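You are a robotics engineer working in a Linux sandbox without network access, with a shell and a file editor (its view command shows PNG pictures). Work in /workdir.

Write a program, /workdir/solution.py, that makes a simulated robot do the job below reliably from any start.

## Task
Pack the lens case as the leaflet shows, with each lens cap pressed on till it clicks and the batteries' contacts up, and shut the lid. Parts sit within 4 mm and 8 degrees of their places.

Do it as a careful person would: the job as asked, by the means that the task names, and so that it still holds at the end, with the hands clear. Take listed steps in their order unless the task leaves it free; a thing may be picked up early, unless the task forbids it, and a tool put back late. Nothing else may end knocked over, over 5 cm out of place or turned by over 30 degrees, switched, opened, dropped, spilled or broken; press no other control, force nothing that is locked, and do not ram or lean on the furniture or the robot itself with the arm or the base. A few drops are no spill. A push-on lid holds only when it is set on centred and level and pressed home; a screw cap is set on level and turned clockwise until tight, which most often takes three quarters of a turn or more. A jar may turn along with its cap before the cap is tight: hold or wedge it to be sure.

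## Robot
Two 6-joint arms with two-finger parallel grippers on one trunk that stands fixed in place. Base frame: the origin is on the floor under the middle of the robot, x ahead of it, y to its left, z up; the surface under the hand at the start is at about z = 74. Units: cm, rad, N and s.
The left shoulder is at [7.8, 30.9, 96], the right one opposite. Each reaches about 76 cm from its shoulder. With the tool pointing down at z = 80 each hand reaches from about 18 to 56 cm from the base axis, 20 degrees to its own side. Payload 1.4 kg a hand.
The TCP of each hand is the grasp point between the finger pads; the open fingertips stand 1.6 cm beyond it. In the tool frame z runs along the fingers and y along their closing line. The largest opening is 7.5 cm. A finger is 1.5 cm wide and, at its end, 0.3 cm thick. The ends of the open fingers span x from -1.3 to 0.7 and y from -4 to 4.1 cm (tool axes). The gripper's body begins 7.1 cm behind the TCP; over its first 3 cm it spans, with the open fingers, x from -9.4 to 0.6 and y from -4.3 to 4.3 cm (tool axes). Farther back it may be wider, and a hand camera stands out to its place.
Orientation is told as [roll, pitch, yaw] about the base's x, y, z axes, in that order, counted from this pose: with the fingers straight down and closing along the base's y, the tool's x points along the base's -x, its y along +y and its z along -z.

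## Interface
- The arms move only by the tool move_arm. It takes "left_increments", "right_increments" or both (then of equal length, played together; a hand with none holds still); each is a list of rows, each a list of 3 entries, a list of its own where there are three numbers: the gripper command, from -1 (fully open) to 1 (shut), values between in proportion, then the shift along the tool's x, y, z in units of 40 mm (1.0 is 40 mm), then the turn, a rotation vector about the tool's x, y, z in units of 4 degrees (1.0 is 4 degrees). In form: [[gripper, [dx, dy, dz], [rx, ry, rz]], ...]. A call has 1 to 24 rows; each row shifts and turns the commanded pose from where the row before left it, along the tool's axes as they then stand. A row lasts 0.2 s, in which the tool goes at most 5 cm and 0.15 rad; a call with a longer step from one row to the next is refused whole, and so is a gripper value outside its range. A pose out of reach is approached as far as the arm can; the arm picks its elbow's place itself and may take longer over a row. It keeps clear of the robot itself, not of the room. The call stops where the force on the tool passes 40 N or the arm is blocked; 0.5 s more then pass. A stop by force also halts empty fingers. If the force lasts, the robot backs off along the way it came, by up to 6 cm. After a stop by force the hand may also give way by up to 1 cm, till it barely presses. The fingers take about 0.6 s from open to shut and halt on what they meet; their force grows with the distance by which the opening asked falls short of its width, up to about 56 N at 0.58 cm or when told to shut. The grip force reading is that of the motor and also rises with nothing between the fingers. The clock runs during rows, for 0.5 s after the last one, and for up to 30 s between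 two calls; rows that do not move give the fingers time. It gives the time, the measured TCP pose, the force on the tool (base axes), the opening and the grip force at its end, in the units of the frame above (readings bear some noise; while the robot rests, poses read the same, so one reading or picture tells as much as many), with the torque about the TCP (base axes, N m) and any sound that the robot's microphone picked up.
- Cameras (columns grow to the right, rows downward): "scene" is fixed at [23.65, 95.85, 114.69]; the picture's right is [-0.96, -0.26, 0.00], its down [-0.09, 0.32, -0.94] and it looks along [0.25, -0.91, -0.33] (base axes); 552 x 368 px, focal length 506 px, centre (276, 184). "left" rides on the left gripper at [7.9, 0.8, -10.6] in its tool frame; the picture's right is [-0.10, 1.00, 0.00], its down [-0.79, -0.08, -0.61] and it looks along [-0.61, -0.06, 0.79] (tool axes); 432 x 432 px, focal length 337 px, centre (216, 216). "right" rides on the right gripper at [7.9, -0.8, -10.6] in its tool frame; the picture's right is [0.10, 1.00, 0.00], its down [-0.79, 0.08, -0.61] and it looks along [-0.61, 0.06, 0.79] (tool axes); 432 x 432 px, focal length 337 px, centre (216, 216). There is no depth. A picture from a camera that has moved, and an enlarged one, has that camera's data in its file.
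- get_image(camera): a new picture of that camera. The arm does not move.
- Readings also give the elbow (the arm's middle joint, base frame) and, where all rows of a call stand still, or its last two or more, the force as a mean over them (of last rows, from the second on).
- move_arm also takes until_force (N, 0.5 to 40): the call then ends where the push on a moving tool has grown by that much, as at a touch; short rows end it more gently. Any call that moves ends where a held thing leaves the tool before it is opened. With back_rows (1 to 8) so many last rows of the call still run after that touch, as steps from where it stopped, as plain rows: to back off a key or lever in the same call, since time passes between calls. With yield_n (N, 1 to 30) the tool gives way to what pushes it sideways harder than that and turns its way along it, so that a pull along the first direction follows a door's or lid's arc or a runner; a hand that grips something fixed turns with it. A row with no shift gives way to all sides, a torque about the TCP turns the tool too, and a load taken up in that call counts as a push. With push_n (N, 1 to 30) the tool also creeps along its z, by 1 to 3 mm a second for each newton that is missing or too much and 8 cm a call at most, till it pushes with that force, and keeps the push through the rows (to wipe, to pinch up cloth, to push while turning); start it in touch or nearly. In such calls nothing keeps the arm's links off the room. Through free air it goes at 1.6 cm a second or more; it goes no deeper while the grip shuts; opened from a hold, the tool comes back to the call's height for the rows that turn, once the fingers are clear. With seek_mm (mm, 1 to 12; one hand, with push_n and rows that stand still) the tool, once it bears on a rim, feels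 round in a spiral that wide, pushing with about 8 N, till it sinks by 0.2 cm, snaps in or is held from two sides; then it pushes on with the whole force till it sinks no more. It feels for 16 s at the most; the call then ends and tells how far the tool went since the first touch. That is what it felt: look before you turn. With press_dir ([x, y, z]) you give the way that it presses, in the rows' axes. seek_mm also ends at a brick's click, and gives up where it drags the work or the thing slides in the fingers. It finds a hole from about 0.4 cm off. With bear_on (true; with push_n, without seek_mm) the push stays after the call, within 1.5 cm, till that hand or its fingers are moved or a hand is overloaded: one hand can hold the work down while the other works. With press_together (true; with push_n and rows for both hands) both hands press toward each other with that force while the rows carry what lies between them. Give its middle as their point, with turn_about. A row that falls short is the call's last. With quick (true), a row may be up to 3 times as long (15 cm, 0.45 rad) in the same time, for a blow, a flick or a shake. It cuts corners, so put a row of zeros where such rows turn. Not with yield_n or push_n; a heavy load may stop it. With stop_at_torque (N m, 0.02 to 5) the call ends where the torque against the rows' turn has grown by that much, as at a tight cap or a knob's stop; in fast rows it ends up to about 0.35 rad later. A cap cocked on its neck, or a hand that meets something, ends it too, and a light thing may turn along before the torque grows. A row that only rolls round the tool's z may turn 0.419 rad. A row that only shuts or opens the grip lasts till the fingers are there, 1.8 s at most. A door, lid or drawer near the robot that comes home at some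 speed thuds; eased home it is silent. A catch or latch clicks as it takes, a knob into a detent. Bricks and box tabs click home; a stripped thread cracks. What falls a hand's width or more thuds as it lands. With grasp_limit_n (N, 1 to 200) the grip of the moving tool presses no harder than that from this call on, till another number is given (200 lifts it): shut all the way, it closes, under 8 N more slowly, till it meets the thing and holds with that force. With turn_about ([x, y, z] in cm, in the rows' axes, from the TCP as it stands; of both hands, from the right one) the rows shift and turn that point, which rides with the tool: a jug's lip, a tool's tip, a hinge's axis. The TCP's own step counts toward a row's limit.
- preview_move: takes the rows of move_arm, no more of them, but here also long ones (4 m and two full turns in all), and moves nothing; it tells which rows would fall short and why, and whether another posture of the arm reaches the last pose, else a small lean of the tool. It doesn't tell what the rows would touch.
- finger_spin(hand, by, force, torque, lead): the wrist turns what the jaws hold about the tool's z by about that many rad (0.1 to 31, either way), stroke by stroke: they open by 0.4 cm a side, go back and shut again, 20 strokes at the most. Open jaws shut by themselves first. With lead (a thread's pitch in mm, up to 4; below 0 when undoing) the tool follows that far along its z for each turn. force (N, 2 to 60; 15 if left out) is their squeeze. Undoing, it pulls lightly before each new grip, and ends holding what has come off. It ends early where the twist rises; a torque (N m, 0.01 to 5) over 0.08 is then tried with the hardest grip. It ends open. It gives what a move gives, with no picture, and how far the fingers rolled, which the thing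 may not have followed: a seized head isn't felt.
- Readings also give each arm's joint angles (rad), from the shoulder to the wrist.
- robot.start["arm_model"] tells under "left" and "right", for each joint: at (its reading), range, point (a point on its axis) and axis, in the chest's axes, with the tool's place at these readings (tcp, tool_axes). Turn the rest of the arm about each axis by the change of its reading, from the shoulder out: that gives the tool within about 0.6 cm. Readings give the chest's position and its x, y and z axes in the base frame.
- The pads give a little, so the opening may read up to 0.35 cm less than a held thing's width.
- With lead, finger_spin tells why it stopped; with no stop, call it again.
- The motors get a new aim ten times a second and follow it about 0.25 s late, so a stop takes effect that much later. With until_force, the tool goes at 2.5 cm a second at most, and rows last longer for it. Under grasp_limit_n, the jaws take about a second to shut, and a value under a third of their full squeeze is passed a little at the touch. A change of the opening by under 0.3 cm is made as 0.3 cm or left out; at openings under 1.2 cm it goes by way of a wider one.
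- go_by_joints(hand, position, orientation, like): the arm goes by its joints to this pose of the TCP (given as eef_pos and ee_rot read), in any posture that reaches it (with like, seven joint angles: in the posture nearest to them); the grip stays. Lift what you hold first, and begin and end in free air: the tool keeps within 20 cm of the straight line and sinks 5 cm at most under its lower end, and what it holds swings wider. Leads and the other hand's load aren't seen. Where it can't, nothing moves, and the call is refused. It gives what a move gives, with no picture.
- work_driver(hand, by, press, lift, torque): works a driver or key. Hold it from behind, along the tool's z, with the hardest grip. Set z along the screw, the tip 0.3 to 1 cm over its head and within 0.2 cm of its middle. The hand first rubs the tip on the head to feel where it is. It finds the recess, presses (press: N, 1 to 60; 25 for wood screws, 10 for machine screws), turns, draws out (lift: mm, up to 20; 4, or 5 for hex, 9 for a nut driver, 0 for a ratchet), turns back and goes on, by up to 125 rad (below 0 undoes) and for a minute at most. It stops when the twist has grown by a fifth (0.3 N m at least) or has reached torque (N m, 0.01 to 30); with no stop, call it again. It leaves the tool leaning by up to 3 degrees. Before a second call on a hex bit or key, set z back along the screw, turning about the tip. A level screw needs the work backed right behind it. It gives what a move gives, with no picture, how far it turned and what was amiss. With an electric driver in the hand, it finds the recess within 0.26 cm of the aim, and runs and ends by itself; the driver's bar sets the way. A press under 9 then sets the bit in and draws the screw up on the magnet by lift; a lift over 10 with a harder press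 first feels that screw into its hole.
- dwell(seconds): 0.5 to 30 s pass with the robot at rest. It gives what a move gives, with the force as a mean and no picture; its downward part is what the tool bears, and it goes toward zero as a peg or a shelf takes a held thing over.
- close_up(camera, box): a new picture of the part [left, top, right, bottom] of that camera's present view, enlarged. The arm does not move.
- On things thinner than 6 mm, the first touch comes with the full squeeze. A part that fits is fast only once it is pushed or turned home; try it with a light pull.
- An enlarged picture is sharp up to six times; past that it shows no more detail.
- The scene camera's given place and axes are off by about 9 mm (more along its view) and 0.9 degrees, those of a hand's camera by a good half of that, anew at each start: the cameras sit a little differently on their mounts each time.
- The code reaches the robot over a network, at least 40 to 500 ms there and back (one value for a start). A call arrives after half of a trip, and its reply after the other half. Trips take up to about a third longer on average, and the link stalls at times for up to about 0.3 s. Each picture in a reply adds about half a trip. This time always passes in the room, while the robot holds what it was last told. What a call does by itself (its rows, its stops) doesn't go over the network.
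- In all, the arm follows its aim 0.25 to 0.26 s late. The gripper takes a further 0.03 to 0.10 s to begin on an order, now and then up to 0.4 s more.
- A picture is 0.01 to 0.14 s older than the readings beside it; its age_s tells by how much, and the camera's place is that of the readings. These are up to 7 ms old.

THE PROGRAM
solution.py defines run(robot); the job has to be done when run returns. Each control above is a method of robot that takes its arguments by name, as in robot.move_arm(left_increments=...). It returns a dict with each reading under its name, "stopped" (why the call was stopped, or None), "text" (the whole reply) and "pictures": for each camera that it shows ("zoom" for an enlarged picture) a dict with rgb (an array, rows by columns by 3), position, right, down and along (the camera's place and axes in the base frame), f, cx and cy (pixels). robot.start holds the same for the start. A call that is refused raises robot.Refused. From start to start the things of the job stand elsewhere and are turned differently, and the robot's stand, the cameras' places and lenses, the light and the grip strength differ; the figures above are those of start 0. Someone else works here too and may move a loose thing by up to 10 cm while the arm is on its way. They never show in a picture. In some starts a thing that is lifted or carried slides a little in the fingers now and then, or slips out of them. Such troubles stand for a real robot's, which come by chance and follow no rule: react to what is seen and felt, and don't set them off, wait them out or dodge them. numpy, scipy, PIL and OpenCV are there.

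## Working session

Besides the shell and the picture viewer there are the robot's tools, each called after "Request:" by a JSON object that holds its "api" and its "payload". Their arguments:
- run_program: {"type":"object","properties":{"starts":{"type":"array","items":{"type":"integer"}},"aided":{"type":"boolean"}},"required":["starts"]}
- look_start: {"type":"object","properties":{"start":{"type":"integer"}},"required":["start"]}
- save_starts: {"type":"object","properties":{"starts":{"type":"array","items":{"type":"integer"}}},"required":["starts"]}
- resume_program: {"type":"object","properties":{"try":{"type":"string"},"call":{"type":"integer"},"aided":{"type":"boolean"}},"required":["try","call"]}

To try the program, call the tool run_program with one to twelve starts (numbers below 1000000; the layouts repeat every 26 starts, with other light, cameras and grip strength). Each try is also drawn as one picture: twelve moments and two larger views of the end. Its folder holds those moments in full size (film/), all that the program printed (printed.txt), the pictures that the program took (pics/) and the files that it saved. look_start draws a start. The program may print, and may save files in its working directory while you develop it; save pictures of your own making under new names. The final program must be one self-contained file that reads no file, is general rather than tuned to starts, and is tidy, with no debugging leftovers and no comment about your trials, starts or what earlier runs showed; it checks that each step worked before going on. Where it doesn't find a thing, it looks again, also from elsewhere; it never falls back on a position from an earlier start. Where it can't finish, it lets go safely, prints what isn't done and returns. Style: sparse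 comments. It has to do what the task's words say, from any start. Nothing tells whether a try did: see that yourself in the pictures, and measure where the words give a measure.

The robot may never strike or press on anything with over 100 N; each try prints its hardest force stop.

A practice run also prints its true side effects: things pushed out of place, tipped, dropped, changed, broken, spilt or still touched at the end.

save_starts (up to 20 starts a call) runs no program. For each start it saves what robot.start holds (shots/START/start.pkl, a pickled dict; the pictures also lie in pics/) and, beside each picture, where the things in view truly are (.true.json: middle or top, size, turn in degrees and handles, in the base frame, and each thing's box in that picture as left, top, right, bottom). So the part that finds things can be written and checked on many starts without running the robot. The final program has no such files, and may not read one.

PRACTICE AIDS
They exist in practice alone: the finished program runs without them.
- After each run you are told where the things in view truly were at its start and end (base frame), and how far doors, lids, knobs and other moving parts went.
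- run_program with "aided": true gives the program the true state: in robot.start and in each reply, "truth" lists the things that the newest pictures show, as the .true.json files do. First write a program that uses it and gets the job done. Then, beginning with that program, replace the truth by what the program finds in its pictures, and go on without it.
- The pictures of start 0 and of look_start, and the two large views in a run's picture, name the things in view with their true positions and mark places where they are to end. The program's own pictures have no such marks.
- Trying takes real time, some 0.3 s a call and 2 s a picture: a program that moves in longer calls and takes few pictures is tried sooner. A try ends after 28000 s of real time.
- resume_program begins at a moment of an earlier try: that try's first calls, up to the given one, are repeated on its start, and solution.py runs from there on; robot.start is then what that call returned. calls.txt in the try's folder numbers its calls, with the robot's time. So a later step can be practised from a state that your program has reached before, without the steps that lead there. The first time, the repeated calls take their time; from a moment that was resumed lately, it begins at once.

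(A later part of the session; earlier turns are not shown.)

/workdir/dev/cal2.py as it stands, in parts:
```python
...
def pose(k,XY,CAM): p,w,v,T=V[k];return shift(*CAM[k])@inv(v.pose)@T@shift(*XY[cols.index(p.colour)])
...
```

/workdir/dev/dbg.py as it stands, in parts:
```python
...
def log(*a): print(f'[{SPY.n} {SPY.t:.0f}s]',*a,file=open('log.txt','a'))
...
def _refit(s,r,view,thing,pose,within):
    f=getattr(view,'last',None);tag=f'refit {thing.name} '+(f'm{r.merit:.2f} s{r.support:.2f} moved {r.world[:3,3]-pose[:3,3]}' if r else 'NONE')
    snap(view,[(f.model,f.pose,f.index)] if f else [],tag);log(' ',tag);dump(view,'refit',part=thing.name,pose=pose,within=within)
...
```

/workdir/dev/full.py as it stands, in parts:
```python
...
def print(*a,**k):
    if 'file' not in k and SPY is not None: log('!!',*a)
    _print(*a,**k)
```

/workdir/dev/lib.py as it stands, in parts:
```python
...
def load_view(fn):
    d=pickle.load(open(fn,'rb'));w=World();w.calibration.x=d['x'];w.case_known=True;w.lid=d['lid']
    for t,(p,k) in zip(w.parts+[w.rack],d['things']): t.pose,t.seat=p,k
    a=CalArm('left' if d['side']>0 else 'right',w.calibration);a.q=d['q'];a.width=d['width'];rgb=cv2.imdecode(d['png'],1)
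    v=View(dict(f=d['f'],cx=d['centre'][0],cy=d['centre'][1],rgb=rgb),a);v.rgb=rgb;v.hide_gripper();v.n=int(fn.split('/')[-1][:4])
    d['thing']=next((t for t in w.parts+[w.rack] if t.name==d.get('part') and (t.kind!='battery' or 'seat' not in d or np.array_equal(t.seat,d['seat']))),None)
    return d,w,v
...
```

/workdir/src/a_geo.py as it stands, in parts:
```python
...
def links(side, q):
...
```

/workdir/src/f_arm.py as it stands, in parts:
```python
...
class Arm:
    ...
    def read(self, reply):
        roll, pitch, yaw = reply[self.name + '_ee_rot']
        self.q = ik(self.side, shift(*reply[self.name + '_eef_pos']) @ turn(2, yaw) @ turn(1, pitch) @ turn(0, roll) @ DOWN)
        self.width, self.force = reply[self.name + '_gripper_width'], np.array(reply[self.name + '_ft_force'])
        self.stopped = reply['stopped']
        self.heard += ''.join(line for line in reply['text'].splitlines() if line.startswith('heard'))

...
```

```bash
cd /workdir; cut -c1-190 runs/028_start5/log.txt | head -90
```

```text
[66 107s]   search True [] leaflet True
[66 107s]   table [ 21.2  -53.5   62.15  34.93] cal [-0.28  1.02 -0.04 -1.09  0.26  0.37  0.37  0.17 -0.12  0.12 -0.57 -0.    0.04 -0.46 -0.51  0.08  0.28  0.07  0.46  0.21 -0.42 -2.57  1.59
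  0.18 -0.33 -0.22]
[66 107s] MOVE green lens right tilt 8 cost 1.1 from [24.89 14.11] err 0.12 SEAT
[69 142s]   refit green lens m0.80 s0.93 moved [-0.07  0.26 -0.05]
[73 149s] !! the grip on the green lens failed
[73 149s] RECOVER
[76 154s] MOVE red lens left tilt 8 cost 1.3 from [34.7  14.06] err 0.24 SEAT
[80 164s]   refit red lens m0.95 s0.96 moved [-0.12 -0.21 -0.08]
[85 173s]   hold s0.92 n66 w4.79 shift [ 0.08 -0.   -0.04] turn [ 0.11  0.18 -0.01]
[88 178s]   hold s0.86 n63 w4.79 shift [-0.03 -0.02  0.22] turn [-0.01  0.71  0.  ]
[88 178s]   sight unseen 0 est [0.31 0.05 6.76] TRUE [0.22 0.08 6.9 ] yaw 0 tilt [0]
[91 181s]   hold s0.78 n57 w4.79 shift [ 0.02 -0.01  0.13] turn [-0.1   1.8   0.02]
[91 181s]   sight unseen 0 est [-0.2  -0.14  4.13] TRUE [-0.09 -0.11  4.2 ] yaw 0 tilt [1]
[97 191s]   IN True h -0.00 [0.  0.1 0.9] TRUE [0.02 0.09 0.  ] yaw 0 tilt [2]
[101 196s]   seat 0.94 [-0.24 -0.16  0.5 ] TRUE [-0.09 -0.01  0.  ] yaw 0 tilt [0]
[101 196s] MOVE yellow lens left tilt 8 cost 1.3 from [29.61 29.97] err 0.06 SEAT
[104 203s]   refit yellow lens m0.96 s1.00 moved [ 0.14  0.21 -0.09]
[109 211s]   hold s1.00 n71 w4.4 shift [-0.1   0.    0.01] turn [-0.09 -0.08  0.01]
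[112 218s]   hold s0.93 n66 w4.4 shift [-0.08  0.01 -0.04] turn [ 0.02  1.15 -0.  ]
[112 218s]   sight unseen 0 est [-0.48  0.34  6.63] TRUE [-0.28  0.47  6.5 ] yaw 0 tilt [1]
[116 221s]   hold s0.87 n61 w4.4 shift [-0.09  0.01 -0.02] turn [-0.18  1.04  0.02]
[116 221s]   sight unseen 0 est [-0.   -0.07  3.82] TRUE [ 0.11 -0.04  3.8 ] yaw 0 tilt [1]
[121 231s]   IN True h -0.03 [ 0.9 -1.1  2.3] TRUE [ 0.01 -0.04  0.  ] yaw 0 tilt [2]
[125 235s]   seat 0.98 [ 0.   -0.08  0.2 ] TRUE [ 0.01 -0.04  0.  ] yaw 0 tilt [0]
[125 235s] MOVE white lens left tilt 32 cost 2.9 from [48.67 32.78] err 0.4 SEAT
[129 246s]   refit white lens m0.98 s0.98 moved [-0.04 -0.15  0.21]
[133 252s] TEXT stopped in row 1 (left hand): the held thing left the tool; the commanded pose is now the measured one
[133 252s] STOP stopped in row 1 (left hand): the held thing left the tool; the commanded pose is now the measured one
[135 253s]   hold s0.95 n72 w3.59 shift [ 0.03  0.01 -0.  ] turn [ 0.1  -0.35 -0.06]
[139 264s]   hold s0.99 n75 w3.59 shift [0.01 0.01 0.04] turn [ 0.03 -0.08 -0.02]
[139 264s]   sight unseen 0 est [-0.77  0.43  5.89] TRUE [-0.57  0.52  5.8 ] yaw 0 tilt [1]
[143 268s]   hold s0.86 n65 w3.59 shift [ 0.08  0.03 -0.09] turn [ 0.1   0.99 -0.06]
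[143 268s]   sight unseen 0 est [-0.32  0.    4.13] TRUE [0.02 0.21 4.  ] yaw 0 tilt [0]
[146 275s]   IN False h 2.51 [0.6 0.8 2.9] TRUE [0.32 0.2  2.4 ] yaw 0 tilt [2]
[149 278s]   hold s0.84 n64 w3.59 shift [-0.06 -0.    0.13] turn [ 0.14 -1.05 -0.09]
[153 282s]   hold s0.86 n65 w3.59 shift [-0.06  0.    0.12] turn [ 0.22 -0.94 -0.14]
[153 282s]   sight unseen 0 est [ 0.11 -0.19  3.92] TRUE [ 0.02 -0.09  3.9 ] yaw 0 tilt [1]
[158 292s]   IN True h 0.07 [ 0.3 -0.9  0. ] TRUE [0.12 0.   0.  ] yaw 0 tilt [0]
[162 296s]   seat 0.92 [-0.16 -0.24  0.5 ] TRUE [0.12 0.   0.  ] yaw 0 tilt [0]
[162 296s] MOVE green lens right tilt 8 cost 1.1 from [24.82 14.37] err 0.19 SEAT
[166 310s]   refit green lens m0.78 s0.94 moved [-0.    0.04 -0.04]
[171 318s] !! the grip on the green lens failed
[171 318s] RECOVER
[174 323s] MOVE green lens right tilt 8 cost 1.1 from [24.81 14.41] err 0.22 SEAT
[177 326s]   refit green lens m0.81 s0.94 moved [-0.12  0.05  0.05]
[181 334s] !! the grip on the green lens failed
[181 334s] RECOVER
[184 338s] MOVE green lens right tilt 8 cost 1.1 from [24.69 14.46] err 0.31 SEAT
[187 342s]   refit green lens m0.76 s0.88 moved [-0.06  0.03 -0.07]
[193 351s] !! the grip on the green lens failed
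[193 351s] RECOVER
[196 356s] MOVE green lens right tilt 8 cost 1.1 from [24.62 14.49] err 0.32 SEAT
[199 359s]   refit green lens m0.82 s0.95 moved [-0.02 -0.04  0.  ]
[204 368s] !! the grip on the green lens failed
[204 368s] RECOVER
[207 373s] MOVE green lens right tilt 8 cost 1.1 from [24.6  14.45] err 0.29 SEAT
[210 376s]   refit green lens m0.82 s0.95 moved [-0.    0.05 -0.02]
[215 384s] !! the grip on the green lens failed
[215 384s] RECOVER
[218 389s] MOVE green lens right tilt 8 cost 1.1 from [24.6  14.51] err 0.34 SEAT
[221 392s]   refit green lens m0.80 s0.93 moved [ 0.07 -0.07  0.01]
[227 401s] !! the grip on the green lens failed
[227 401s] RECOVER
[230 406s] MOVE green lens right tilt 8 cost 1.1 from [24.67 14.43] err 0.25 SEAT
[233 409s]   refit green lens m0.78 s0.92 moved [-0.03  0.02  0.02]
[238 417s]   hold s0.97 n67 w4.0 shift [-0.11 -0.   -0.08] turn [-0.11 -0.24  0.02]
[241 422s]   hold s0.85 n61 w4.0 shift [-0.22  0.02  0.17] turn [-0.24  1.32  0.04]
[241 422s]   sight unseen 0 est [-0.13 -0.15  6.84] TRUE [-0.08 -0.07  7.  ] yaw 0 tilt [1]
[244 425s]   hold s0.88 n61 w4.0 shift [-0.25  0.02  0.24] turn [ 0.47 -0.22 -0.06]
[244 425s]   sight unseen 0 est [-0.16  0.21  4.  ] TRUE [0.02 0.13 4.2 ] yaw 0 tilt [2]
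[248 434s]   IN True h -0.27 [-0.1  1.4  1.6] TRUE [0.12 0.03 0.  ] yaw 0 tilt [1]
[252 438s]   seat 0.95 [0.08 0.08 0.  ] TRUE [0.12 0.03 0.  ] yaw 0 tilt [0]
[252 438s] MOVE green cap right tilt 0 cost 1.3 from [ 36.07 -42.58] err 0.4 SEAT
[255 446s]   refit green cap m0.92 s0.95 moved [-0.23 -0.14 -0.02]
[260 455s]   hold s1.00 n41 w4.57 shift [-0.04  0.   -0.09] turn [-0.16 -0.63 -0.  ]
[264 463s]   hold s1.00 n41 w4.57 shift [-0.04  0.   -0.07] turn [ 0.22 -0.32 -0.  ]
[264 463s]   sight unseen 0 est [0.2  0.25 3.38] TRUE [0.32 0.33 3.4 ] yaw 0 tilt [0]
[267 466s]   hold s1.00 n41 w4.57 shift [-0.02  0.   -0.11] turn [ 0.02 -0.6  -0.01]
[267 466s]   sight unseen 0 est [ 0.05 -0.1   2.08] TRUE [ 0.12 -0.07  2.  ] yaw 0 tilt [1]
[275 479s] TEXT heard: snap
[275 479s]   IN True h -0.06 [ 1.   1.2 16.8] TRUE [ 0.02 -0.07  0.  ] yaw 0 tilt [1]
[279 484s]   seat 0.98 [-0.   -0.08  0.  ] TRUE [ 0.02 -0.07  0.  ] yaw 0 tilt [0]
[279 484s] MOVE yellow cap right tilt 0 cost 1.4 from [ 46.44 -50.95] err 0.37 SEAT
[283 495s]   refit yellow cap m1.00 s1.00 moved [-0.11 -0.16  0.35]
[288 504s]   hold s1.00 n41 w4.96 shift [-0.03  0.01 -0.02] turn [-0.57 -0.43 -0.  ]
[292 516s]   hold s1.00 n39 w4.96 shift [-0.02 -0.   -0.02] turn [ 0.34 -0.35  0.  ]
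[292 516s]   sight unseen 0 est [0.31 0.21 3.18] TRUE [0.32 0.15 3.1 ] yaw 0 tilt [0]
[295 519s]   hold s1.00 n39 w4.96 shift [-0.02 -0.   -0.03] turn [ 0.28 -0.36  0.  ]
[295 519s]   sight unseen 0 est [0.09 0.17 2.27] TRUE [0.12 0.16 2.2 ] yaw 0 tilt [0]
```

```bash
cd /workdir; awk '$1+0>=167 && $1+0<=195 || $1+0>=81&&$1+0<=85 || $1+0>=130&&$1+0<=135|| $1+0>=234&&$1+0<=238' runs/028_start5/trace.txt | cut -c1-170; grep -h "hold s" runs/028*/log.txt | grep -o "w[0-9.]*" | sort | uniq -c | sort -k2 | tr '\n' ' '
```

```text
81 166.4 left 4 at [34.3  14.04 81.07] off [-0.06  0.04  0.07] F [0.2 0.7 0.1] w 6.6 {}
82 167.9 left 4 at [34.37 13.96 79.29] off [-0.09  0.02 -0.  ] F [-0.4 -0.1  0.3] w 6.6 {}
83 170.6 left 6 at [34.45 13.94 79.27] off [ 0.08 -0.02 -0.02] F [-0.2 -0.2  1. ] w 4.79 {}
84 172.6 left 6 at [34.19 14.08 80.96] off [-0.27  0.12 -0.8 ] F [-0.8  0.4 -2.3] w 4.79 {}
130 247.5 left 3 at [47.61 32.6  82.84] off [ 0.07 -0.03  0.53] F [ 0.4 -0.1  1.1] w 5.41 {}
131 248.6 left 2 at [47.45 32.68 82.27] off [-0.1   0.05 -0.04] F [-3.8 -0.3  0.7] w 5.41 {}
132 250.2 left 4 at [48.   32.66 80.62] off [-0.04  0.03  0.01] F [0.3 1.3 0.9] w 5.41 {}
133 251.5 left 6 at [48.12 32.7  80.47] off [ 0.11  0.04 -0.15] F [-2.3 -0.8  2.1] w 3.59 {}
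134 253.4 left 6 at [47.47 32.63 82.19] off [-0.66 -0.07 -0.77] F [ 0.9 -0.2 -2.6] w 3.59 {}
167 311.5 right 4 at [24.49 14.19 81.64] off [-0.16 -0.   -0.04] F [-1.8 -1.6  0.4] w 5.76 {}
168 313.0 right 4 at [24.79 14.37 80.26] off [0.07 0.08 0.27] F [-0.4 -0.4  1.3] w 5.76 {}
169 313.9 right 1 at [24.77 14.31 80.02] off [ 0.02  0.   -0.03] F [-0.4  0.3  1.2] w 5.76 {}
170 316.2 right 6 at [24.76 14.26 79.81] off [-0.01 -0.05 -0.21] F [2.3 1.7 0.9] w 4.57 {}
171 317.8 right 3 at [24.74 14.21 79.74] off [-0.03 -0.1  -0.28] F [ 0.8  2.6 -0.4] w 5.76 {}
172 318.9 right 2 at [24.67 13.99 79.24] off [-0.08 -0.22 -0.5 ] F [ 1.4  4.  -0.4] w 5.76 {}
173 320.8 right 6 at [24.64 13.84 81.51] off [-0.04 -0.15 -0.72] F [-0.5 -1.5 -0.4] w 5.76 {}
174 322.7 right 6 at [24.47 13.49 85.8 ] off [ 0.   -0.11 -0.2 ] F [-0.1  0.1 -1. ] w 5.76 {}
175 324.5 right 1 at [24.47 13.49 85.81] off [0.   0.   0.01] F [ 0.2  0.5 -0.2] w 5.76 {'grasp_limit_n': 40}
176 325.8 right 3 at [24.6  14.11 84.04] off [0.03 0.02 0.54] F [0.2 0.3 0.3] w 5.76 {}
178 327.7 right 4 at [24.64 14.3  82.09] off [0.12 0.06 0.34] F [ 0.7 -1.   0.1] w 5.76 {}
179 329.4 right 5 at [24.6  14.28 80.  ] off [ 0.   -0.06 -0.04] F [-0.2  0.3  0.6] w 5.76 {}
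180 331.9 right 6 at [24.57 14.35 79.81] off [-0.03  0.07 -0.18] F [1.4 3.1 1.7] w 4.57 {}
181 333.5 right 3 at [24.56 14.34 79.81] off [-0.04  0.06 -0.18] F [1.5 2.1 1. ] w 5.76 {}
182 334.6 right 2 at [24.55 14.26 79.66] off [-0.02 -0.08 -0.15] F [1.  0.5 0. ] w 5.76 {}
183 336.5 right 6 at [24.5  14.15 81.71] off [-0.06 -0.1  -0.93] F [-0.3 -0.6 -1.1] w 5.76 {}
184 338.4 right 6 at [24.34 13.94 86.09] off [ 0.   -0.01  0.08] F [ 1.4  3.1 -0.6] w 5.76 {}
185 340.0 right 1 at [24.35 13.93 86.18] off [ 0.01 -0.01  0.09] F [ 0.4 -0.2 -0.8] w 5.76 {'grasp_limit_n': 40}
186 341.7 right 5 at [24.69 14.03 83.98] off [ 0.13 -0.05  0.43] F [0.7 1.5 0.2] w 5.76 {}
188 343.7 right 4 at [24.56 14.38 82.25] off [0.03 0.15 0.57] F [-0.2 -0.6  0.7] w 5.76 {}
189 344.8 right 2 at [24.34 14.19 81.4 ] off [-0.2  -0.04 -0.26] F [-0.9 -2.6 -1. ] w 5.76 {}
190 346.3 right 4 at [24.55 14.51 80.23] off [-0.02  0.16  0.26] F [-0.1  0.   0.6] w 5.76 {}
191 347.2 right 1 at [24.6  14.33 79.86] off [ 0.02 -0.06 -0.17] F [ 0.1  0.5 -0.1] w 5.76 {}
192 349.7 right 6 at [24.56 14.27 79.73] off [-0.04 -0.06 -0.12] F [ 0.8 -1.2  1.1] w 4.57 {}
193 351.2 right 3 at [24.6  14.25 79.73] off [-0.   -0.08 -0.13] F [0.1 0.2 0.4] w 5.76 {}
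194 352.4 right 2 at [24.55 14.13 79.47] off [-0.05 -0.11 -0.25] F [ 0.5  1.3 -0.8] w 5.76 {}
195 354.3 right 6 at [24.43 13.93 81.52] off [-0.13 -0.2  -0.94] F [ 0.5 -1.1 -1.1] w 5.76 {}
234 411.2 right 4 at [24.51 14.31 81.65] off [-0.05  0.12 -0.03] F [ -4.4 -10.5   0.1] w 5.76 {}
235 412.7 right 4 at [24.67 14.2  80.  ] off [ 0.07 -0.1   0.02] F [-2.7 -3.9  0.2] w 5.76 {}
236 415.2 right 6 at [24.7  14.31 80.11] off [0.03 0.11 0.11] F [-1.2 -1.5  1. ] w 4.0 {}
237 417.4 right 7 at [24.56 14.   81.45] off [-0.16 -0.31 -1.14] F [-0.7  0.2 -1.7] w 4.0 {}
      5 w0.7       9 w0.71      12 w0.73       2 w0.74       3 w0.76       1 w0.78       9 w2.14       2 w2.15       3 w3.56       3 w3.57       2 w3.58      11 w3.59       3 w3.63       9 w3.74       3 w3.95       3 w3.96       3 w3.98       3 w3.99       6 w4.0       5 w4.16       3 w4.17      11 w4.18       4 w4.19       6 w4.37       2 w4.38       3 w4.39       8 w4.4       1 w4.41       3 w4.56       3 w4.57       6 w4.58       3 w4.59       3 w4.6       3 w4.76       7 w4.77       3 w4.78       3 w4.79       8 w4.8       5 w4.92       5 w4.95      11 w4.96       3 w4.97       5 w4.99       6 w5.0       3 w5.35       2 w5.36       6 w5.37       1 w5.38       3 w5.4 
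```

```bash
cd /workdir; grep -n -B2 -A4 "rack is not" runs/028_start2/log.txt | cut -c1-170 | head -40; cat dev/sh.py; ls runs/028_start2/dbg | tail -22
```

```text
168-[545 882s] MOVE blue filter right tilt 48 cost 5.2 from [51.97 17.19] err 1.13 SEAT
169-[548 887s]   refit rack NONE
170:[548 887s] !! the rack is not where it was
171-[548 887s] RECOVER
172-[553 894s]   search True [('blue filter', 0.8), ('rack', 0.78)] leaflet True
173-[553 894s] MOVE blue filter right tilt 48 cost 5.1 from [51.62 16.71] err 0.8 SEAT
174-[556 898s]   refit rack NONE
175:[556 898s] !! the rack is not where it was
176-[556 898s] RECOVER
177-[565 914s]   refit rack m0.92 s0.95 moved [ 0.04 -0.45  0.03]
178-[565 914s]   search True [] leaflet True
179-[565 914s] MOVE blue filter right tilt 48 cost 5.1 from [52.   15.75] err 0.33 SEAT
180-[570 926s]   refit rack m0.31 s0.85 moved [-0.16  0.93  0.13]
181:[570 926s] !! the rack is not where it was
182-[570 926s] RECOVER
183-[579 941s]   refit rack m1.00 s1.00 moved [-0.12 -0.22  0.16]
184-[579 941s]   search True [] leaflet True
185-[579 941s] MOVE blue filter right tilt 48 cost 5.1 from [51.94 16.07] err 0.14 SEAT
186-[584 952s]   refit rack m0.33 s0.85 moved [-0.15  0.58  0.01]
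187:[584 952s] !! the rack is not where it was
188-[584 952s] RECOVER
189-[593 968s]   refit rack m0.95 s0.98 moved [ 0.22 -0.49 -0.03]
190-[593 968s]   search True [] leaflet True
191-[593 968s] MOVE blue filter right tilt 48 cost 5.1 from [51.99 16.02] err 0.1 SEAT
192-[598 979s]   refit rack m0.32 s0.92 moved [-0.18  0.65  0.2 ]
193:[598 979s] !! the rack is not where it was
194-[598 979s] RECOVER
195-[603 987s]   search True [] leaflet True
196-[603 987s] MOVE blue filter right tilt 48 cost 5.1 from [51.67 16.44] err 0.56 SEAT
197-[606 991s]   refit rack m0.25 s0.87 moved [0.01 0.2  0.15]
198:[606 991s] !! the rack is not where it was
199-[606 991s] RECOVER
200-[615 1008s]   refit rack m0.98 s0.99 moved [ 0.18 -0.55  0.25]
201-[615 1008s]   search True [] leaflet True
202-[615 1008s] MOVE blue filter right tilt 48 cost 5.1 from [51.91 15.98] err 0.19 SEAT
203-[620 1018s]   refit rack m0.23 s0.81 moved [-0.05  0.56 -0.05]
204:[620 1018s] !! the rack is not where it was
205-[620 1018s] RECOVER
206-[629 1034s]   refit rack m0.98 s0.98 moved [ 0.26 -0.26  0.23]
207-[629 1034s]   search True [] leaflet True
import sys,glob,cv2,numpy as np
d=sys.argv[1];a,b=int(sys.argv[2]),int(sys.argv[3]);pat=sys.argv[4] if len(sys.argv)>4 else ''
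F=[f for f in sorted(glob.glob(f'/workdir/runs/{d}/dbg/*{pat}*.jpg')) if a<=int(f.split('/')[-1][:4])<=b][:12]
I=[cv2.imread(f) for f in F];c=min(4,len(I));I+=[I[0]*0]*(-len(I)%c)
cv2.imwrite('/workdir/view/a.png',np.vstack([np.hstack(I[i:i+c]) for i in range(0,len(I),c)]))
0556_refit.jpg
0565_refit.jpg
0570_refit.jpg
0579_refit.jpg
0584_refit.jpg
0593_refit.jpg
0598_refit.jpg
0606_refit.jpg
0615_refit.jpg
0620_refit.jpg
0629_refit.jpg
0634_refit.jpg
0643_refit.jpg
0648_refit.jpg
0656_refit.jpg
0666_refit.jpg
0671_refit.jpg
0680_refit.jpg
0685_refit.jpg
0694_refit.jpg
0699_refit.jpg
0707_refit.jpg
```

```bash
cd /workdir; python - <<'EOF'
import cv2,numpy as np,glob,re
L=open('runs/028_start0/log.txt').read().splitlines()
n=[int(l[1:].split()[0]) for l in L if 'rack is not' in l][:3]
F=[f'runs/028_start2/dbg/{k:04d}_refit.jpg' for k in (556,570,579)]+[f'runs/028_start0/dbg/{k:04d}_refit.jpg' for k in n]
I=[cv2.imread(f) for f in F];cv2.imwrite('view/a.png',np.vstack([np.hstack(I[:3]),np.hstack(I[3:])]))
EOF
```

```text
(no output)
```

View /workdir/view/a.png

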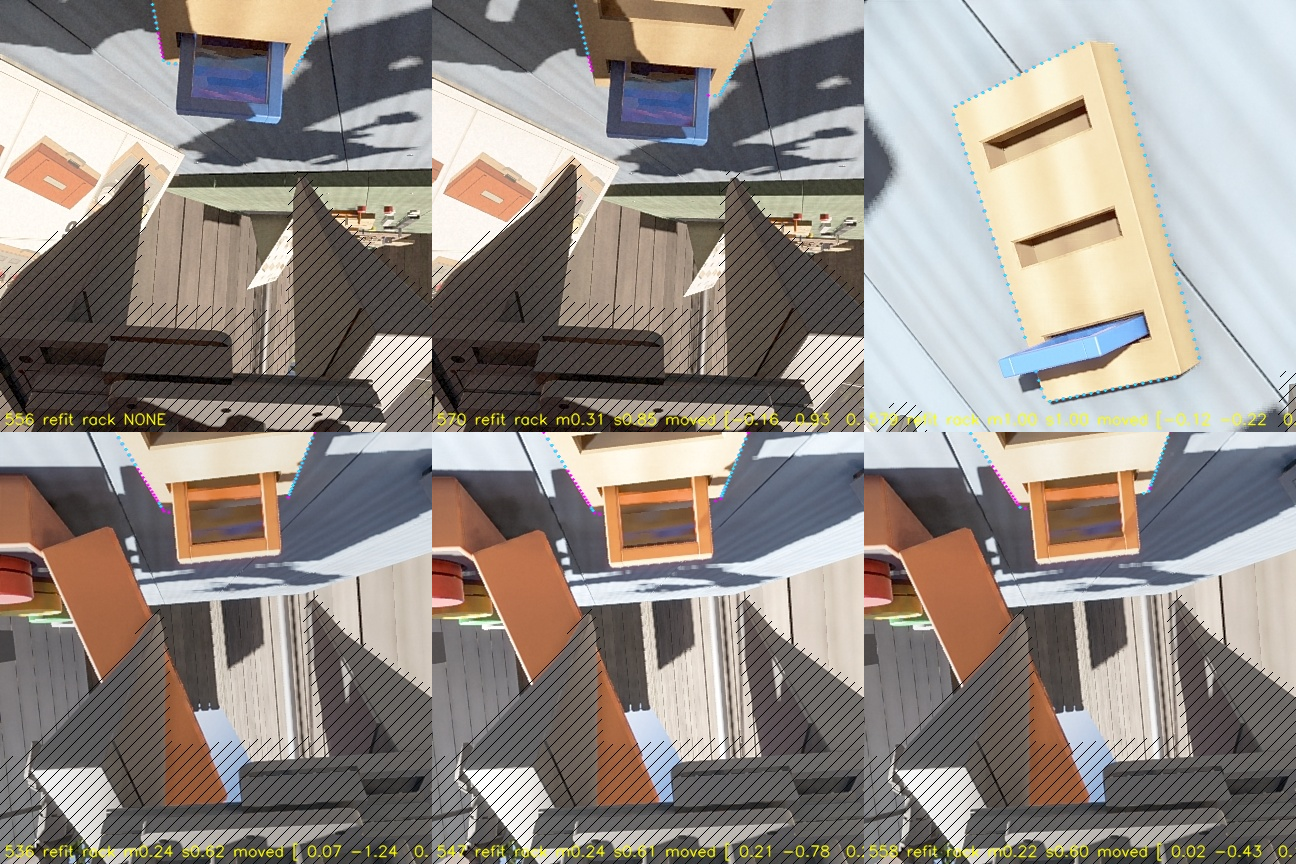

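```bash
cd /workdir; grep -v "hold s\|sight\| seat " runs/028_start1/log.txt | cut -c1-200 | tail -32; echo; grep -v "sight\| seat " runs/028_start4/log.txt | grep -B8 -A3 "met something\|cap failed" | cut -c1-200 | head -70
```

```text
[281 478s] RECOVER
[284 482s] MOVE white lens right tilt 8 cost 1.0 from [ 55.46 -27.24] err 0.66 SEAT
[287 485s]   refit white lens m0.43 s0.80 moved [ 0.08 -0.05  0.08]
[309 515s]   IN True h -0.10 [-0.2 -0.3  2.7] TRUE [-0.07 -0.01  0.  ] yaw 0 tilt [1]
[313 519s] MOVE yellow cap right tilt 0 cost 1.5 from [ 47.45 -36.36] err 0.36 SEAT
[317 529s]   refit yellow cap m0.76 s0.86 moved [ 0.02 -0.1   0.1 ]
[346 570s] TEXT heard: snap
[346 570s]   IN True h -0.46 [ 1.4  2.8 15.3] TRUE [ 0.02 -0.06 -0.1 ] yaw 0 tilt [1]
[350 576s] MOVE white cap right tilt 8 cost 1.6 from [ 27.11 -34.66] err 0.29 SEAT
[354 586s]   refit white cap m1.00 s1.00 moved [-0.25 -0.1  -0.09]
[369 610s] TEXT heard: snap
[369 610s]   IN True h -0.25 [ 0.3  0.1 10.7] TRUE [-0.07 -0.11  0.  ] yaw 0 tilt [1]
[373 615s] MOVE red cap right tilt 16 cost 2.6 from [ 35.33 -23.9 ] err 0.17 SEAT
[376 622s]   refit red cap m1.00 s1.00 moved [ 0.15 -0.13 -0.1 ]
[393 649s] TEXT heard: snap
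[393 649s]   IN True h -0.33 [-0.2 -0.7 10.3] TRUE [0.12 0.02 0.  ] yaw 0 tilt [1]
[397 655s] MOVE green cap right tilt 48 cost 7.0 from [ 27.1  -48.01] err 0.49 SEAT
[401 667s]   refit green cap m0.89 s0.90 moved [-0.18 -0.39  0.  ]
[407 682s] TEXT heard: thud
[407 682s] TEXT stopped in row 20 (right hand): the held thing left the tool; the commanded pose is now the measured one
[407 682s] STOP stopped in row 20 (right hand): the held thing left the tool; the commanded pose is now the measured one
[407 682s] !! the green cap has slipped out
[407 682s] RECOVER
[416 700s]   refit green cap m0.90 s0.90 moved [ 0.18  0.07 -0.16]
[416 700s]   search True [] leaflet True
[416 700s] !! the green cap is out of reach
[416 700s] RECOVER
[417 702s] !! the green cap is out of reach
[417 702s] RECOVER
[418 704s] !! the green cap is out of reach
[418 704s] !! Not finished: the green cap is out of reach
[418 704s] END cpu 105

[70 139s]   refit green lens m0.70 s0.89 moved [ 0.11  0.06 -0.23]
[70 139s]   search True [] leaflet True
[70 139s]   table [ 20.4  -53.27  65.89  37.78] cal [ 0.07  0.65  0.08  1.    1.25  1.71  0.83 -0.22 -0.22  0.16 -0.09  0.    0.18 -0.14  0.42  0.01 -0.32  0.21  0.13  0.66 -0.08 -2.22  1.92 -4.07 -0.
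 -0.12  0.04 -0.02]
[70 139s] MOVE lid right 65 0.7 [ 13.   -17.6    1.57   0.3    0.    -0.2    0.58  -1.57]
[83 166s]   lid 68.1 [68.3]
[83 166s] MOVE green cap right tilt 8 cost 3.2 from [ 41.12 -31.52] err 0.08 aside [ 27.03 -51.24]
[87 176s]   refit green cap m1.00 s1.00 moved [-0.19  0.05 -0.05]
[91 185s] !! the grip on the green cap failed
[91 185s] RECOVER
[94 191s] MOVE green cap right tilt 16 cost 3.4 from [ 40.93 -31.47] err 7.58 aside [ 28.72 -47.62]
[97 195s]   refit green cap NONE
--
[527 934s]   refit battery m0.82 s0.96 moved [-0.04 -0.05 -0.26]
[533 942s]   hold s0.93 n54 w3.74 shift [-0.1  -0.    0.05] turn [ 0.06 -0.06  0.14]
[538 958s]   hold s0.90 n52 w3.74 shift [ 0.31 -0.03  0.38] turn [-0.12 -1.48 -0.19]
[542 961s]   hold s0.88 n51 w3.74 shift [ 0.26 -0.02  0.44] turn [-0.07 -1.2  -0.25]
[546 969s]   IN True h 0.17 [3.4 4.  4.6] TRUE [ 0.07 -0.2   0.  ] yaw 0 tilt [1, 0]
[550 973s] MOVE battery right tilt 8 cost 1.8 from [ 25.42 -29.93] err 0.28 SEAT
[554 982s]   refit battery m1.00 s1.00 moved [-0.28  0.07 -0.18]
[559 989s] STOP stopped in row 3 (right hand): the arm was blocked (forearm on something outside); the commanded pose is now the measured one
[559 989s] !! the right hand met something
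[559 989s] RECOVER
[562 994s] MOVE battery right tilt 8 cost 1.8 from [ 25.13 -29.85] err 0.2 SEAT
[565 997s]   refit battery m1.00 s1.00 moved [ 0.01 -0.02 -0.07]
[569 1003s] STOP stopped in row 3 (right hand): the arm was blocked (forearm on something outside); the commanded pose is now the measured one
[569 1003s] !! the right hand met something
[569 1003s] RECOVER
[572 1007s] MOVE battery right tilt 8 cost 1.8 from [ 25.15 -29.88] err 0.18 SEAT
[575 1010s]   refit battery m1.00 s1.00 moved [0.01 0.03 0.  ]
[581 1018s] STOP stopped in row 2 (right hand): the arm was blocked (forearm on something outside); the commanded pose is now the measured one
[581 1018s] !! the right hand met something
[581 1018s] RECOVER
[584 1022s] MOVE battery right tilt 8 cost 1.8 from [ 25.15 -29.85] err 0.25 SEAT
[587 1025s]   refit battery m1.00 s1.00 moved [ 0.    0.01 -0.  ]
[593 1033s] STOP stopped in row 2 (right hand): the arm was blocked (forearm on something outside); the commanded pose is now the measured one
[593 1033s] !! the right hand met something
[593 1033s] RECOVER
[596 1038s] MOVE battery right tilt 8 cost 1.8 from [ 25.16 -29.84] err 0.78 SEAT
[599 1041s]   refit battery m1.00 s1.00 moved [ 0.02 -0.03 -0.02]
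```

```bash
cd /workdir; grep  "MOVE\|!!\|search\|lid\|case" runs/028_start6/log.txt | cut -c1-200; echo;  grep -B12 -A12 "slipped" runs/028_start0/log.txt | cut -c1-200
```

```text
[75 160s]   search True [] leaflet True
[75 160s] MOVE drag right [10.3 -4. ] [0.71 0.71] 3 from [45.01  3.44] -89 to [46.81  5.67] -88
[105 223s]   case [47.85  5.76] -86 (array([47.4 ,  5.49]), -86)
[105 223s] MOVE lid right 65 1.1 [ 15.5  -15.     3.14  -0.3   -0.3   -0.4    0.45  -1.57]
[115 256s]   lid 66.7 [67.2]
[115 256s] MOVE lid right 108 1.1 [ 15.5  -15.     3.14  -0.3   -0.3   -0.4    0.45  -1.57]
[125 285s]   lid 108.0 [108.0]
[125 285s] MOVE lid right 65 1.1 [ 15.5  -15.     3.14  -0.3   -0.3   -0.4    0.45  -1.57]
[135 310s]   lid 67.2 [66.7]
[135 310s] MOVE lid right 108 1.0 [ 15.5  -15.     3.14  -0.3   -0.3   -0.4    0.45  -1.57]
[145 334s]   lid 108.0 [108.0]
[145 334s] MOVE yellow lens left tilt 16 cost 1.5 from [33.25 48.2 ] err 0.06 SEAT
[179 393s] MOVE red lens left tilt 8 cost 1.6 from [30.73 33.46] err 0.3 SEAT
[204 438s] MOVE green lens left tilt 24 cost 1.8 from [48.28 47.84] err 0.16 SEAT
[213 457s] !! the grip on the green lens failed
[216 462s] MOVE white lens left tilt 40 cost 3.5 from [66.96 41.57] err 0.58 SEAT
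[225 477s] !! the grip on the white lens failed
[228 482s] MOVE green lens left tilt 24 cost 1.8 from [48.38 48.14] err 0.38 SEAT
[238 498s] !! the grip on the green lens failed
[241 503s] MOVE white lens left tilt 40 cost 3.5 from [66.9  41.49] err 0.53 SEAT
[265 544s] MOVE green lens left tilt 24 cost 1.8 from [48.4  48.25] err 0.39 SEAT
[273 562s] !! the grip on the green lens failed
[276 567s] MOVE green lens left tilt 24 cost 1.8 from [48.38 48.31] err 0.32 SEAT
[284 579s] !! the grip on the green lens failed
[287 584s] MOVE green lens left tilt 24 cost 1.8 from [48.43 48.37] err 0.42 SEAT
[295 597s] !! the grip on the green lens failed
[298 602s] MOVE green lens left tilt 24 cost 1.8 from [48.38 48.4 ] err 0.44 SEAT
[321 642s] MOVE white cap right tilt 0 cost 2.2 from [ 35.91 -32.13] err 0.2 SEAT
[356 704s] MOVE green cap left tilt 24 cost 3.2 from [ 32.12 -21.12] err 0.31 SEAT
[388 762s] MOVE yellow cap right tilt 32 cost 4.2 from [ 60.55 -13.72] err 0.53 SEAT
[414 822s] !! the red cap is out of reach
[417 828s] !! the red cap is out of reach
[418 830s] !! the red cap is out of reach
[418 830s] !! Not finished: the red cap is out of reach

[104 197s]   case [33.87 -1.1 ] -94 (array([34.2 , -1.09]), -94)
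[104 197s] MOVE lid right 65 0.8 [ 13.   -17.6    1.57   0.     0.    -0.6    0.58  -1.57]
[113 219s]   lid 67.3 [67.3]
[113 219s] MOVE yellow cap right tilt 16 cost 3.6 from [53.34 -6.64] err 0.49 aside [ 49.31 -26.99]
[116 226s]   refit yellow cap m0.98 s0.98 moved [-0.06 -0.09  0.03]
[122 235s]   hold s1.00 n46 w4.99 shift [0.07 0.01 0.  ] turn [ 0.26 -0.22 -0.07]
[124 240s]   hold s1.00 n46 w4.99 shift [0.07 0.01 0.01] turn [ 0.38 -0.26 -0.11]
[131 250s]   refit yellow cap m1.00 s1.00 moved [-0.2  -0.03  0.17]
[131 250s] MOVE green lens left tilt 24 cost 4.4 from [58.51  8.95] err 0.28 aside [43.03 25.31]
[135 261s]   refit green lens m0.77 s0.93 moved [-0.01  0.08  0.07]
[141 270s] TEXT stopped in row 6 (left hand): the held thing left the tool; the commanded pose is now the measured one
[141 270s] STOP stopped in row 6 (left hand): the held thing left the tool; the commanded pose is now the measured one
[141 270s] !! the green lens has slipped out
[141 270s] RECOVER
[149 283s]   refit green lens m0.83 s0.94 moved [-0.13  0.41  0.22]
[149 283s]   search True [] leaflet True
[149 283s] MOVE lid right 108 0.8 [ 13.   -17.6    1.57   0.     0.    -0.6    0.58  -1.57]
[160 308s]   lid 108.0 [108.0]
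[160 308s] MOVE yellow lens left tilt 0 cost 1.1 from [45.92 35.79] err 0.14 SEAT
[164 318s]   refit yellow lens m0.91 s0.95 moved [0.29 0.03 0.02]
[169 326s] !! the grip on the yellow lens failed
[169 326s] RECOVER
[172 330s] MOVE red lens left tilt 0 cost 1.3 from [36.53 20.27] err 0.04 SEAT
[175 338s]   refit red lens m0.83 s0.91 moved [ 0.06 -0.03 -0.05]
[181 346s]   hold s1.00 n67 w4.78 shift [0.14 0.01 0.01] turn [0.09 0.07 0.  ]
```

```bash
cd /workdir; awk '$1+0>=398 && $1+0<=410' runs/028_start1/trace.txt | cut -c1-170; grep "^\[40[0-9] " runs/028_start1/log.txt | grep hold; echo; awk '$1+0>=555 && $1+0<=561' runs/028_start4/trace.txt | cut -c1-170;echo; awk '$1+0>=136 && $1+0<=142' runs/028_start0/trace.txt | cut -c1-170; echo;  awk '$1+0>=87 && $1+0<=92' runs/028_start4/trace.txt | cut -c1-170; sed -n 559p runs/028_start4/calls.txt | cut -c1-400; grep -h "hold s" runs/028*/log.txt | awk '{print}' | python3 -c "
import sys,re
for l in sys.stdin:
    v=[float(x) for x in re.findall(r'-?\d+\.\d*',l.split('shift')[1])]
    if max(abs(v[0]),abs(v[2]))>0.4 or abs(v[4])>4: print(l.strip())
" | head -30; python dev/sh.py 028_start1 401 416
```

```text
398 657.6 right 1 at [42.75  8.72 84.42] off [ 0.01  0.   -0.  ] F [-3.  -2.3 -1. ] w 6.4 {'grasp_limit_n': 50}
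399 663.7 right 24 at [ 42.45 -25.39  91.22] off [-0.1   0.2  -0.43] F [4.5 0.7 2.5] w 6.4 {}
400 667.1 right 14 at [ 28.36 -44.28  82.52] off [ 0.04  0.02 -0.1 ] F [ 1.5 -0.2  0.3] w 6.4 {}
402 669.3 right 7 at [ 27.48 -47.02  77.57] off [ 0.06 -0.14  0.17] F [-0.2  0.5  0.2] w 6.4 {}
403 671.0 right 5 at [ 27.17 -47.66  75.62] off [-0.01 -0.03 -0.03] F [0.6 1.3 1. ] w 6.4 {}
404 673.1 right 6 at [ 27.13 -47.67  75.54] off [-0.04 -0.02 -0.07] F [1.2 0.9 0.6] w 4.58 {}
405 674.9 right 6 at [ 26.93 -47.63  77.71] off [-0.21  0.04 -0.35] F [ 0.9  0.3 -3. ] w 4.58 {}
407 682.1 right 24 at [ 38.95 -38.29  85.01] off [-0.59 -6.56 -1.26] F [-0.3 -0.9 -0.5] w 0.0 {}
408 683.1 right 2 at [ 38.95 -38.29  85.01] off [ 0. -0.  0.] F [ 0.2  0.7 -0.4] w 0.0 {}
409 685.1 right 7 at [ 38.77 -38.25  87.68] off [-0.19  0.04 -0.34] F [ 0.5 -1.4 -0.9] w 0.0 {}
410 686.1 right 2 at [ 38.77 -38.25  87.68] off [-0. -0.  0.] F [-0.2  0.2 -1.7] w 0.0 {}
[406 675s]   hold s1.00 n51 w4.58 shift [0.07 0.01 0.08] turn [-0.31 -0.25  0.34]

555 983.8 right 4 at [ 25.47 -29.79  81.24] off [ 0.03  0.06 -0.06] F [0.1 0.3 0. ] w 5.53 {}
556 985.5 right 5 at [ 26.16 -29.82  80.48] off [0.87 0.03 1.22] F [-6.2 -0.4  7.6] w 5.53 {}
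557 986.7 right 3 at [ 26.48 -30.41  79.61] off [ 1.2  -0.54  0.34] F [-7.5 -4.6 11.6] w 5.53 {}
558 988.0 right 3 at [ 26.38 -30.35  79.63] off [ 1.1  -0.48  0.37] F [-15.   -7.2  14.4] w 5.53 {}
559 989.3 right 3 at [ 27.   -30.42  79.91] off [ 1.72 -0.54  0.63] F [-1.2 -1.   2.1] w 5.53 {}
560 990.4 right 2 at [ 26.98 -30.41  79.9 ] off [-0.02  0.01 -0.01] F [-2.3 -0.5  2.3] w 5.53 {}
561 992.2 right 6 at [ 26.25 -30.26  82.46] off [-0.73  0.14 -0.41] F [-1.8 -0.1 -1.4] w 5.53 {}

136 262.4 left 3 at [58.04  9.5  82.16] off [ 0.19 -0.    0.03] F [ 5.2 -1.2  0.6] w 5.8 {}
137 263.8 left 4 at [58.2   9.27 80.55] off [ 0.05 -0.01  0.14] F [0.1 0.2 0.8] w 5.8 {}
138 264.6 left 1 at [58.19  9.27 80.55] off [ 0.03 -0.01  0.1 ] F [0.2 0.2 0.1] w 5.8 {}
139 265.4 left 1 at [58.19  9.28 80.38] off [ 0.06 -0.01  0.03] F [0.3 0.3 1. ] w 5.8 {}
140 268.0 left 6 at [58.24  9.25 80.34] off [ 0.05 -0.03 -0.05] F [-0.5 -0.5  0.7] w 4.03 {}
141 270.4 left 6 at [58.2   9.57 82.33] off [-0.04  0.32 -0.52] F [ 7.  -2.7 -0.4] w 0.69 {}
142 271.4 left 2 at [58.13  9.49 82.1 ] off [-0.07 -0.09 -0.23] F [ 0.1 -0.4  0. ] w 0.0 {}

88 178.3 right 7 at [ 41.11 -31.73  77.84] off [-0.04 -0.09  0.21] F [ 2.3 -0.5  0.9] w 6.37 {}
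89 180.1 right 5 at [ 40.97 -31.55  75.82] off [-0.08  0.01 -0.05] F [-1.   0.2  2.2] w 6.37 {}
90 183.4 right 6 at [ 41.12 -31.54  75.66] off [ 0.15  0.01 -0.16] F [-0.7 -1.   0.6] w 0.0 {}
91 185.1 right 3 at [ 41.1  -31.54  75.66] off [ 0.13  0.01 -0.16] F [-0.3  0.   0.2] w 6.4 {}
92 186.1 right 2 at [ 41.18 -31.55  75.61] off [ 0.07 -0.01 -0.05] F [-4.5  0.3  3. ] w 6.4 {}
559 989.3 s move_arm
[365 629s]   hold s0.86 n56 w4.37 shift [0.02 0.01 0.6 ] turn [ 0.19 -3.83  0.01]
[368 631s]   hold s0.72 n50 w4.37 shift [0.05 0.   0.39] turn [ 0.27  4.43 -0.01]
[625 1087s]   hold s0.83 n60 w4.95 shift [0.3  0.06 0.38] turn [ 0.58 -4.32  0.04]
[283 472s]   hold s0.81 n61 w4.77 shift [ 0.13  0.01 -0.46] turn [-0.37  2.15  0.17]
[524 854s]   hold s1.00 n73 w4.92 shift [ 0.46 -0.   -0.42] turn [-0.22  0.72 -0.25]
[528 858s]   hold s0.90 n64 w4.92 shift [ 0.3  -0.03 -0.42] turn [-0.34  4.68 -0.07]
[534 867s]   hold s0.99 n71 w4.92 shift [ 0.51  0.   -0.53] turn [ 0.07 -0.14 -0.25]
[538 870s]   hold s1.00 n72 w4.92 shift [ 0.48 -0.01 -0.5 ] turn [-0.36  0.37 -0.28]
[542 961s]   hold s0.88 n51 w3.74 shift [ 0.26 -0.02  0.44] turn [-0.07 -1.2  -0.25]
```

View /workdir/view/a.png

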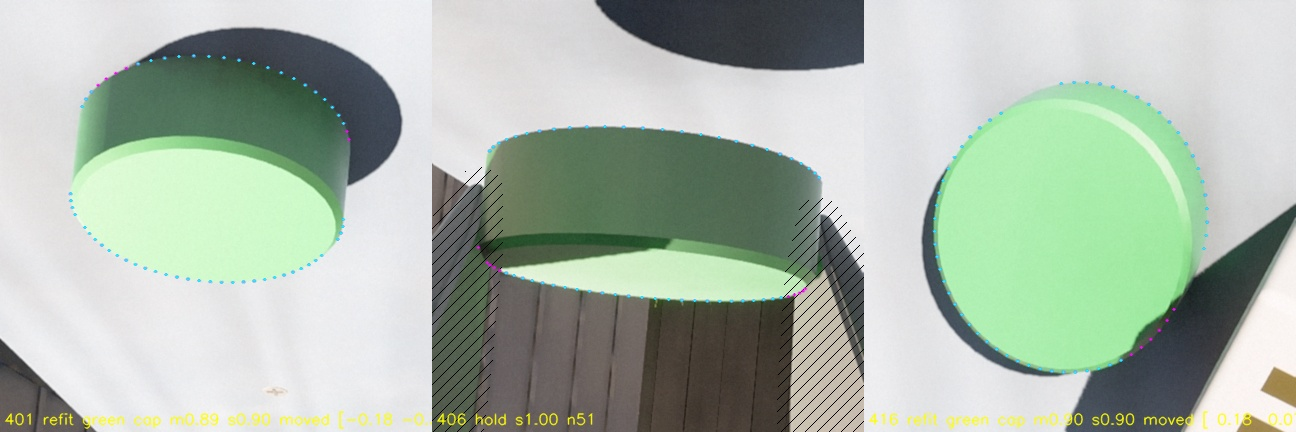

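```bash
cd /workdir/dev; cat > /tmp/t.py <<'EOF'
from lib import *
for n in (554,565,599):
    d,w,v=load_view(glob.glob(f'/workdir/runs/028_start4/views/{n:04d}_refit.pkl')[0])
    print(v.q,[T[:3,3] for T in links(-1,v.q)],v.pose[:3,3])
EOF
cp /tmp/t.py t.py; python t.py; grep "^\[59[6-9]\|^\[6" ../runs/028_start4/log.txt | grep -v "hold\|sight" | cut -c1-150 | head; awk '$1+0>=600 && $1+0<=606' ../runs/028_start4/trace.txt | cut -c1-170; ls ../runs/028_start4/film; grep -h '^\[55[0-9]' ../runs/028_start4/truth.jsonl | tail -1 | cut -c1-600
```

```text
[-0.021  0.242  2.209  0.866 -0.037  0.056] [array([  8.   , -30.041,  96.   ]), array([ 14.335, -30.173, 121.628]), array([ 34.557, -30.592, 106.547]), array([ 26.04, -29.55,  83.66])] [ 19.507 -30.93   94.583]
[-0.007  0.235  2.226  0.859 -0.036  0.072] [array([  8.   , -30.014,  96.   ]), array([ 14.151, -30.056, 121.673]), array([ 34.234, -30.194, 106.402]), array([ 25.67, -29.22,  83.53])] [ 19.164 -30.541  94.463]
[-0.008  0.239  2.227  0.852 -0.034  0.073] [array([  8.   , -30.016,  96.   ]), array([ 14.252, -30.066, 121.649]), array([ 34.26 , -30.225, 106.28 ]), array([ 25.74, -29.27,  83.39])] [ 19.212 -30.557  94.315]
[596 1038s] MOVE battery right tilt 8 cost 1.8 from [ 25.16 -29.84] err 0.78 SEAT
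[599 1041s]   refit battery m1.00 s1.00 moved [ 0.02 -0.03 -0.02]
[616 1071s]   IN True h -0.05 [-4.1 -1.8  2.9] TRUE [-0.06  0.05  0.  ] yaw -1 tilt [0, 0]
[620 1075s]   seat 0.77 [0.   0.08 0.3 ] TRUE [-0.06  0.05  0.  ] yaw -1 tilt [0, 0]
[620 1075s] MOVE lid right 0 0.8 [ 13.   -17.6    1.57   0.3    0.3   -0.2    0.58  -1.57]
[629 1101s] TEXT heard: thud
[632 1109s]   lid 0.0 [-0.0]
[634 1115s] END cpu 144
600 1042.2 right 3 at [ 25.6  -29.82  81.23] off [0.12 0.04 0.01] F [-1.2 -1.6  2. ] w 5.53 {}
601 1043.9 right 5 at [ 25.31 -29.85  79.43] off [-0.02  0.01  0.31] F [-0.8 -0.3  2.6] w 5.53 {}
602 1044.7 right 1 at [ 25.24 -29.84  79.09] off [-0.09  0.02 -0.09] F [-0.9  0.   1.8] w 5.53 {}
603 1047.2 right 6 at [ 25.18 -29.92  79.07] off [-0.06 -0.07 -0.02] F [-1.9  0.4  2.1] w 3.74 {}
604 1049.1 right 6 at [ 24.98 -29.99  80.92] off [-0.19 -0.07 -0.63] F [ 0.8 -0.1 -1.9] w 3.74 {}
606 1057.3 right 24 at [ 27.81 -14.57  95.25] off [-0.06  0.03  0.29] F [-3.7 -1.2 -1.2] w 3.74 {}
00_0s.png
01_39s.png
02_67s.png
03_145s.png
04_209s.png
05_270s.png
06_375s.png
07_467s.png
08_640s.png
09_885s.png
10_984s.png
11_1116s.png
[559, 989.3, [{"name": "lens case", "centre": [49.1, -5.9, 75.9], "yaw": -158.0, "tilt": 0, "foot_top_z": [74.0, 77.8]}, {"name": "red-ringed lens", "centre": [61.0, -7.0, 77.2], "yaw": 67.0, "tilt": 0, "foot_top_z": [74.8, 79.6]}, {"name": "yellow-ringed lens", "centre": [54.4, -9.7, 77.4], "yaw": -116.0, "tilt": 0, "foot_top_z": [74.8, 80.0]}, {"name": "green-ringed lens", "centre": [47.5, -12.4, 77.5], "yaw": 11.0, "tilt": 0, "foot_top_z": [74.8, 80.3]}, {"name": "white-ringed lens", "centre": [40.7, -15.1, 77.7], "yaw": 84.0, "tilt": 0, "foot_top_z": [74.8, 80.6]}, {"name": "orange filter"
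```

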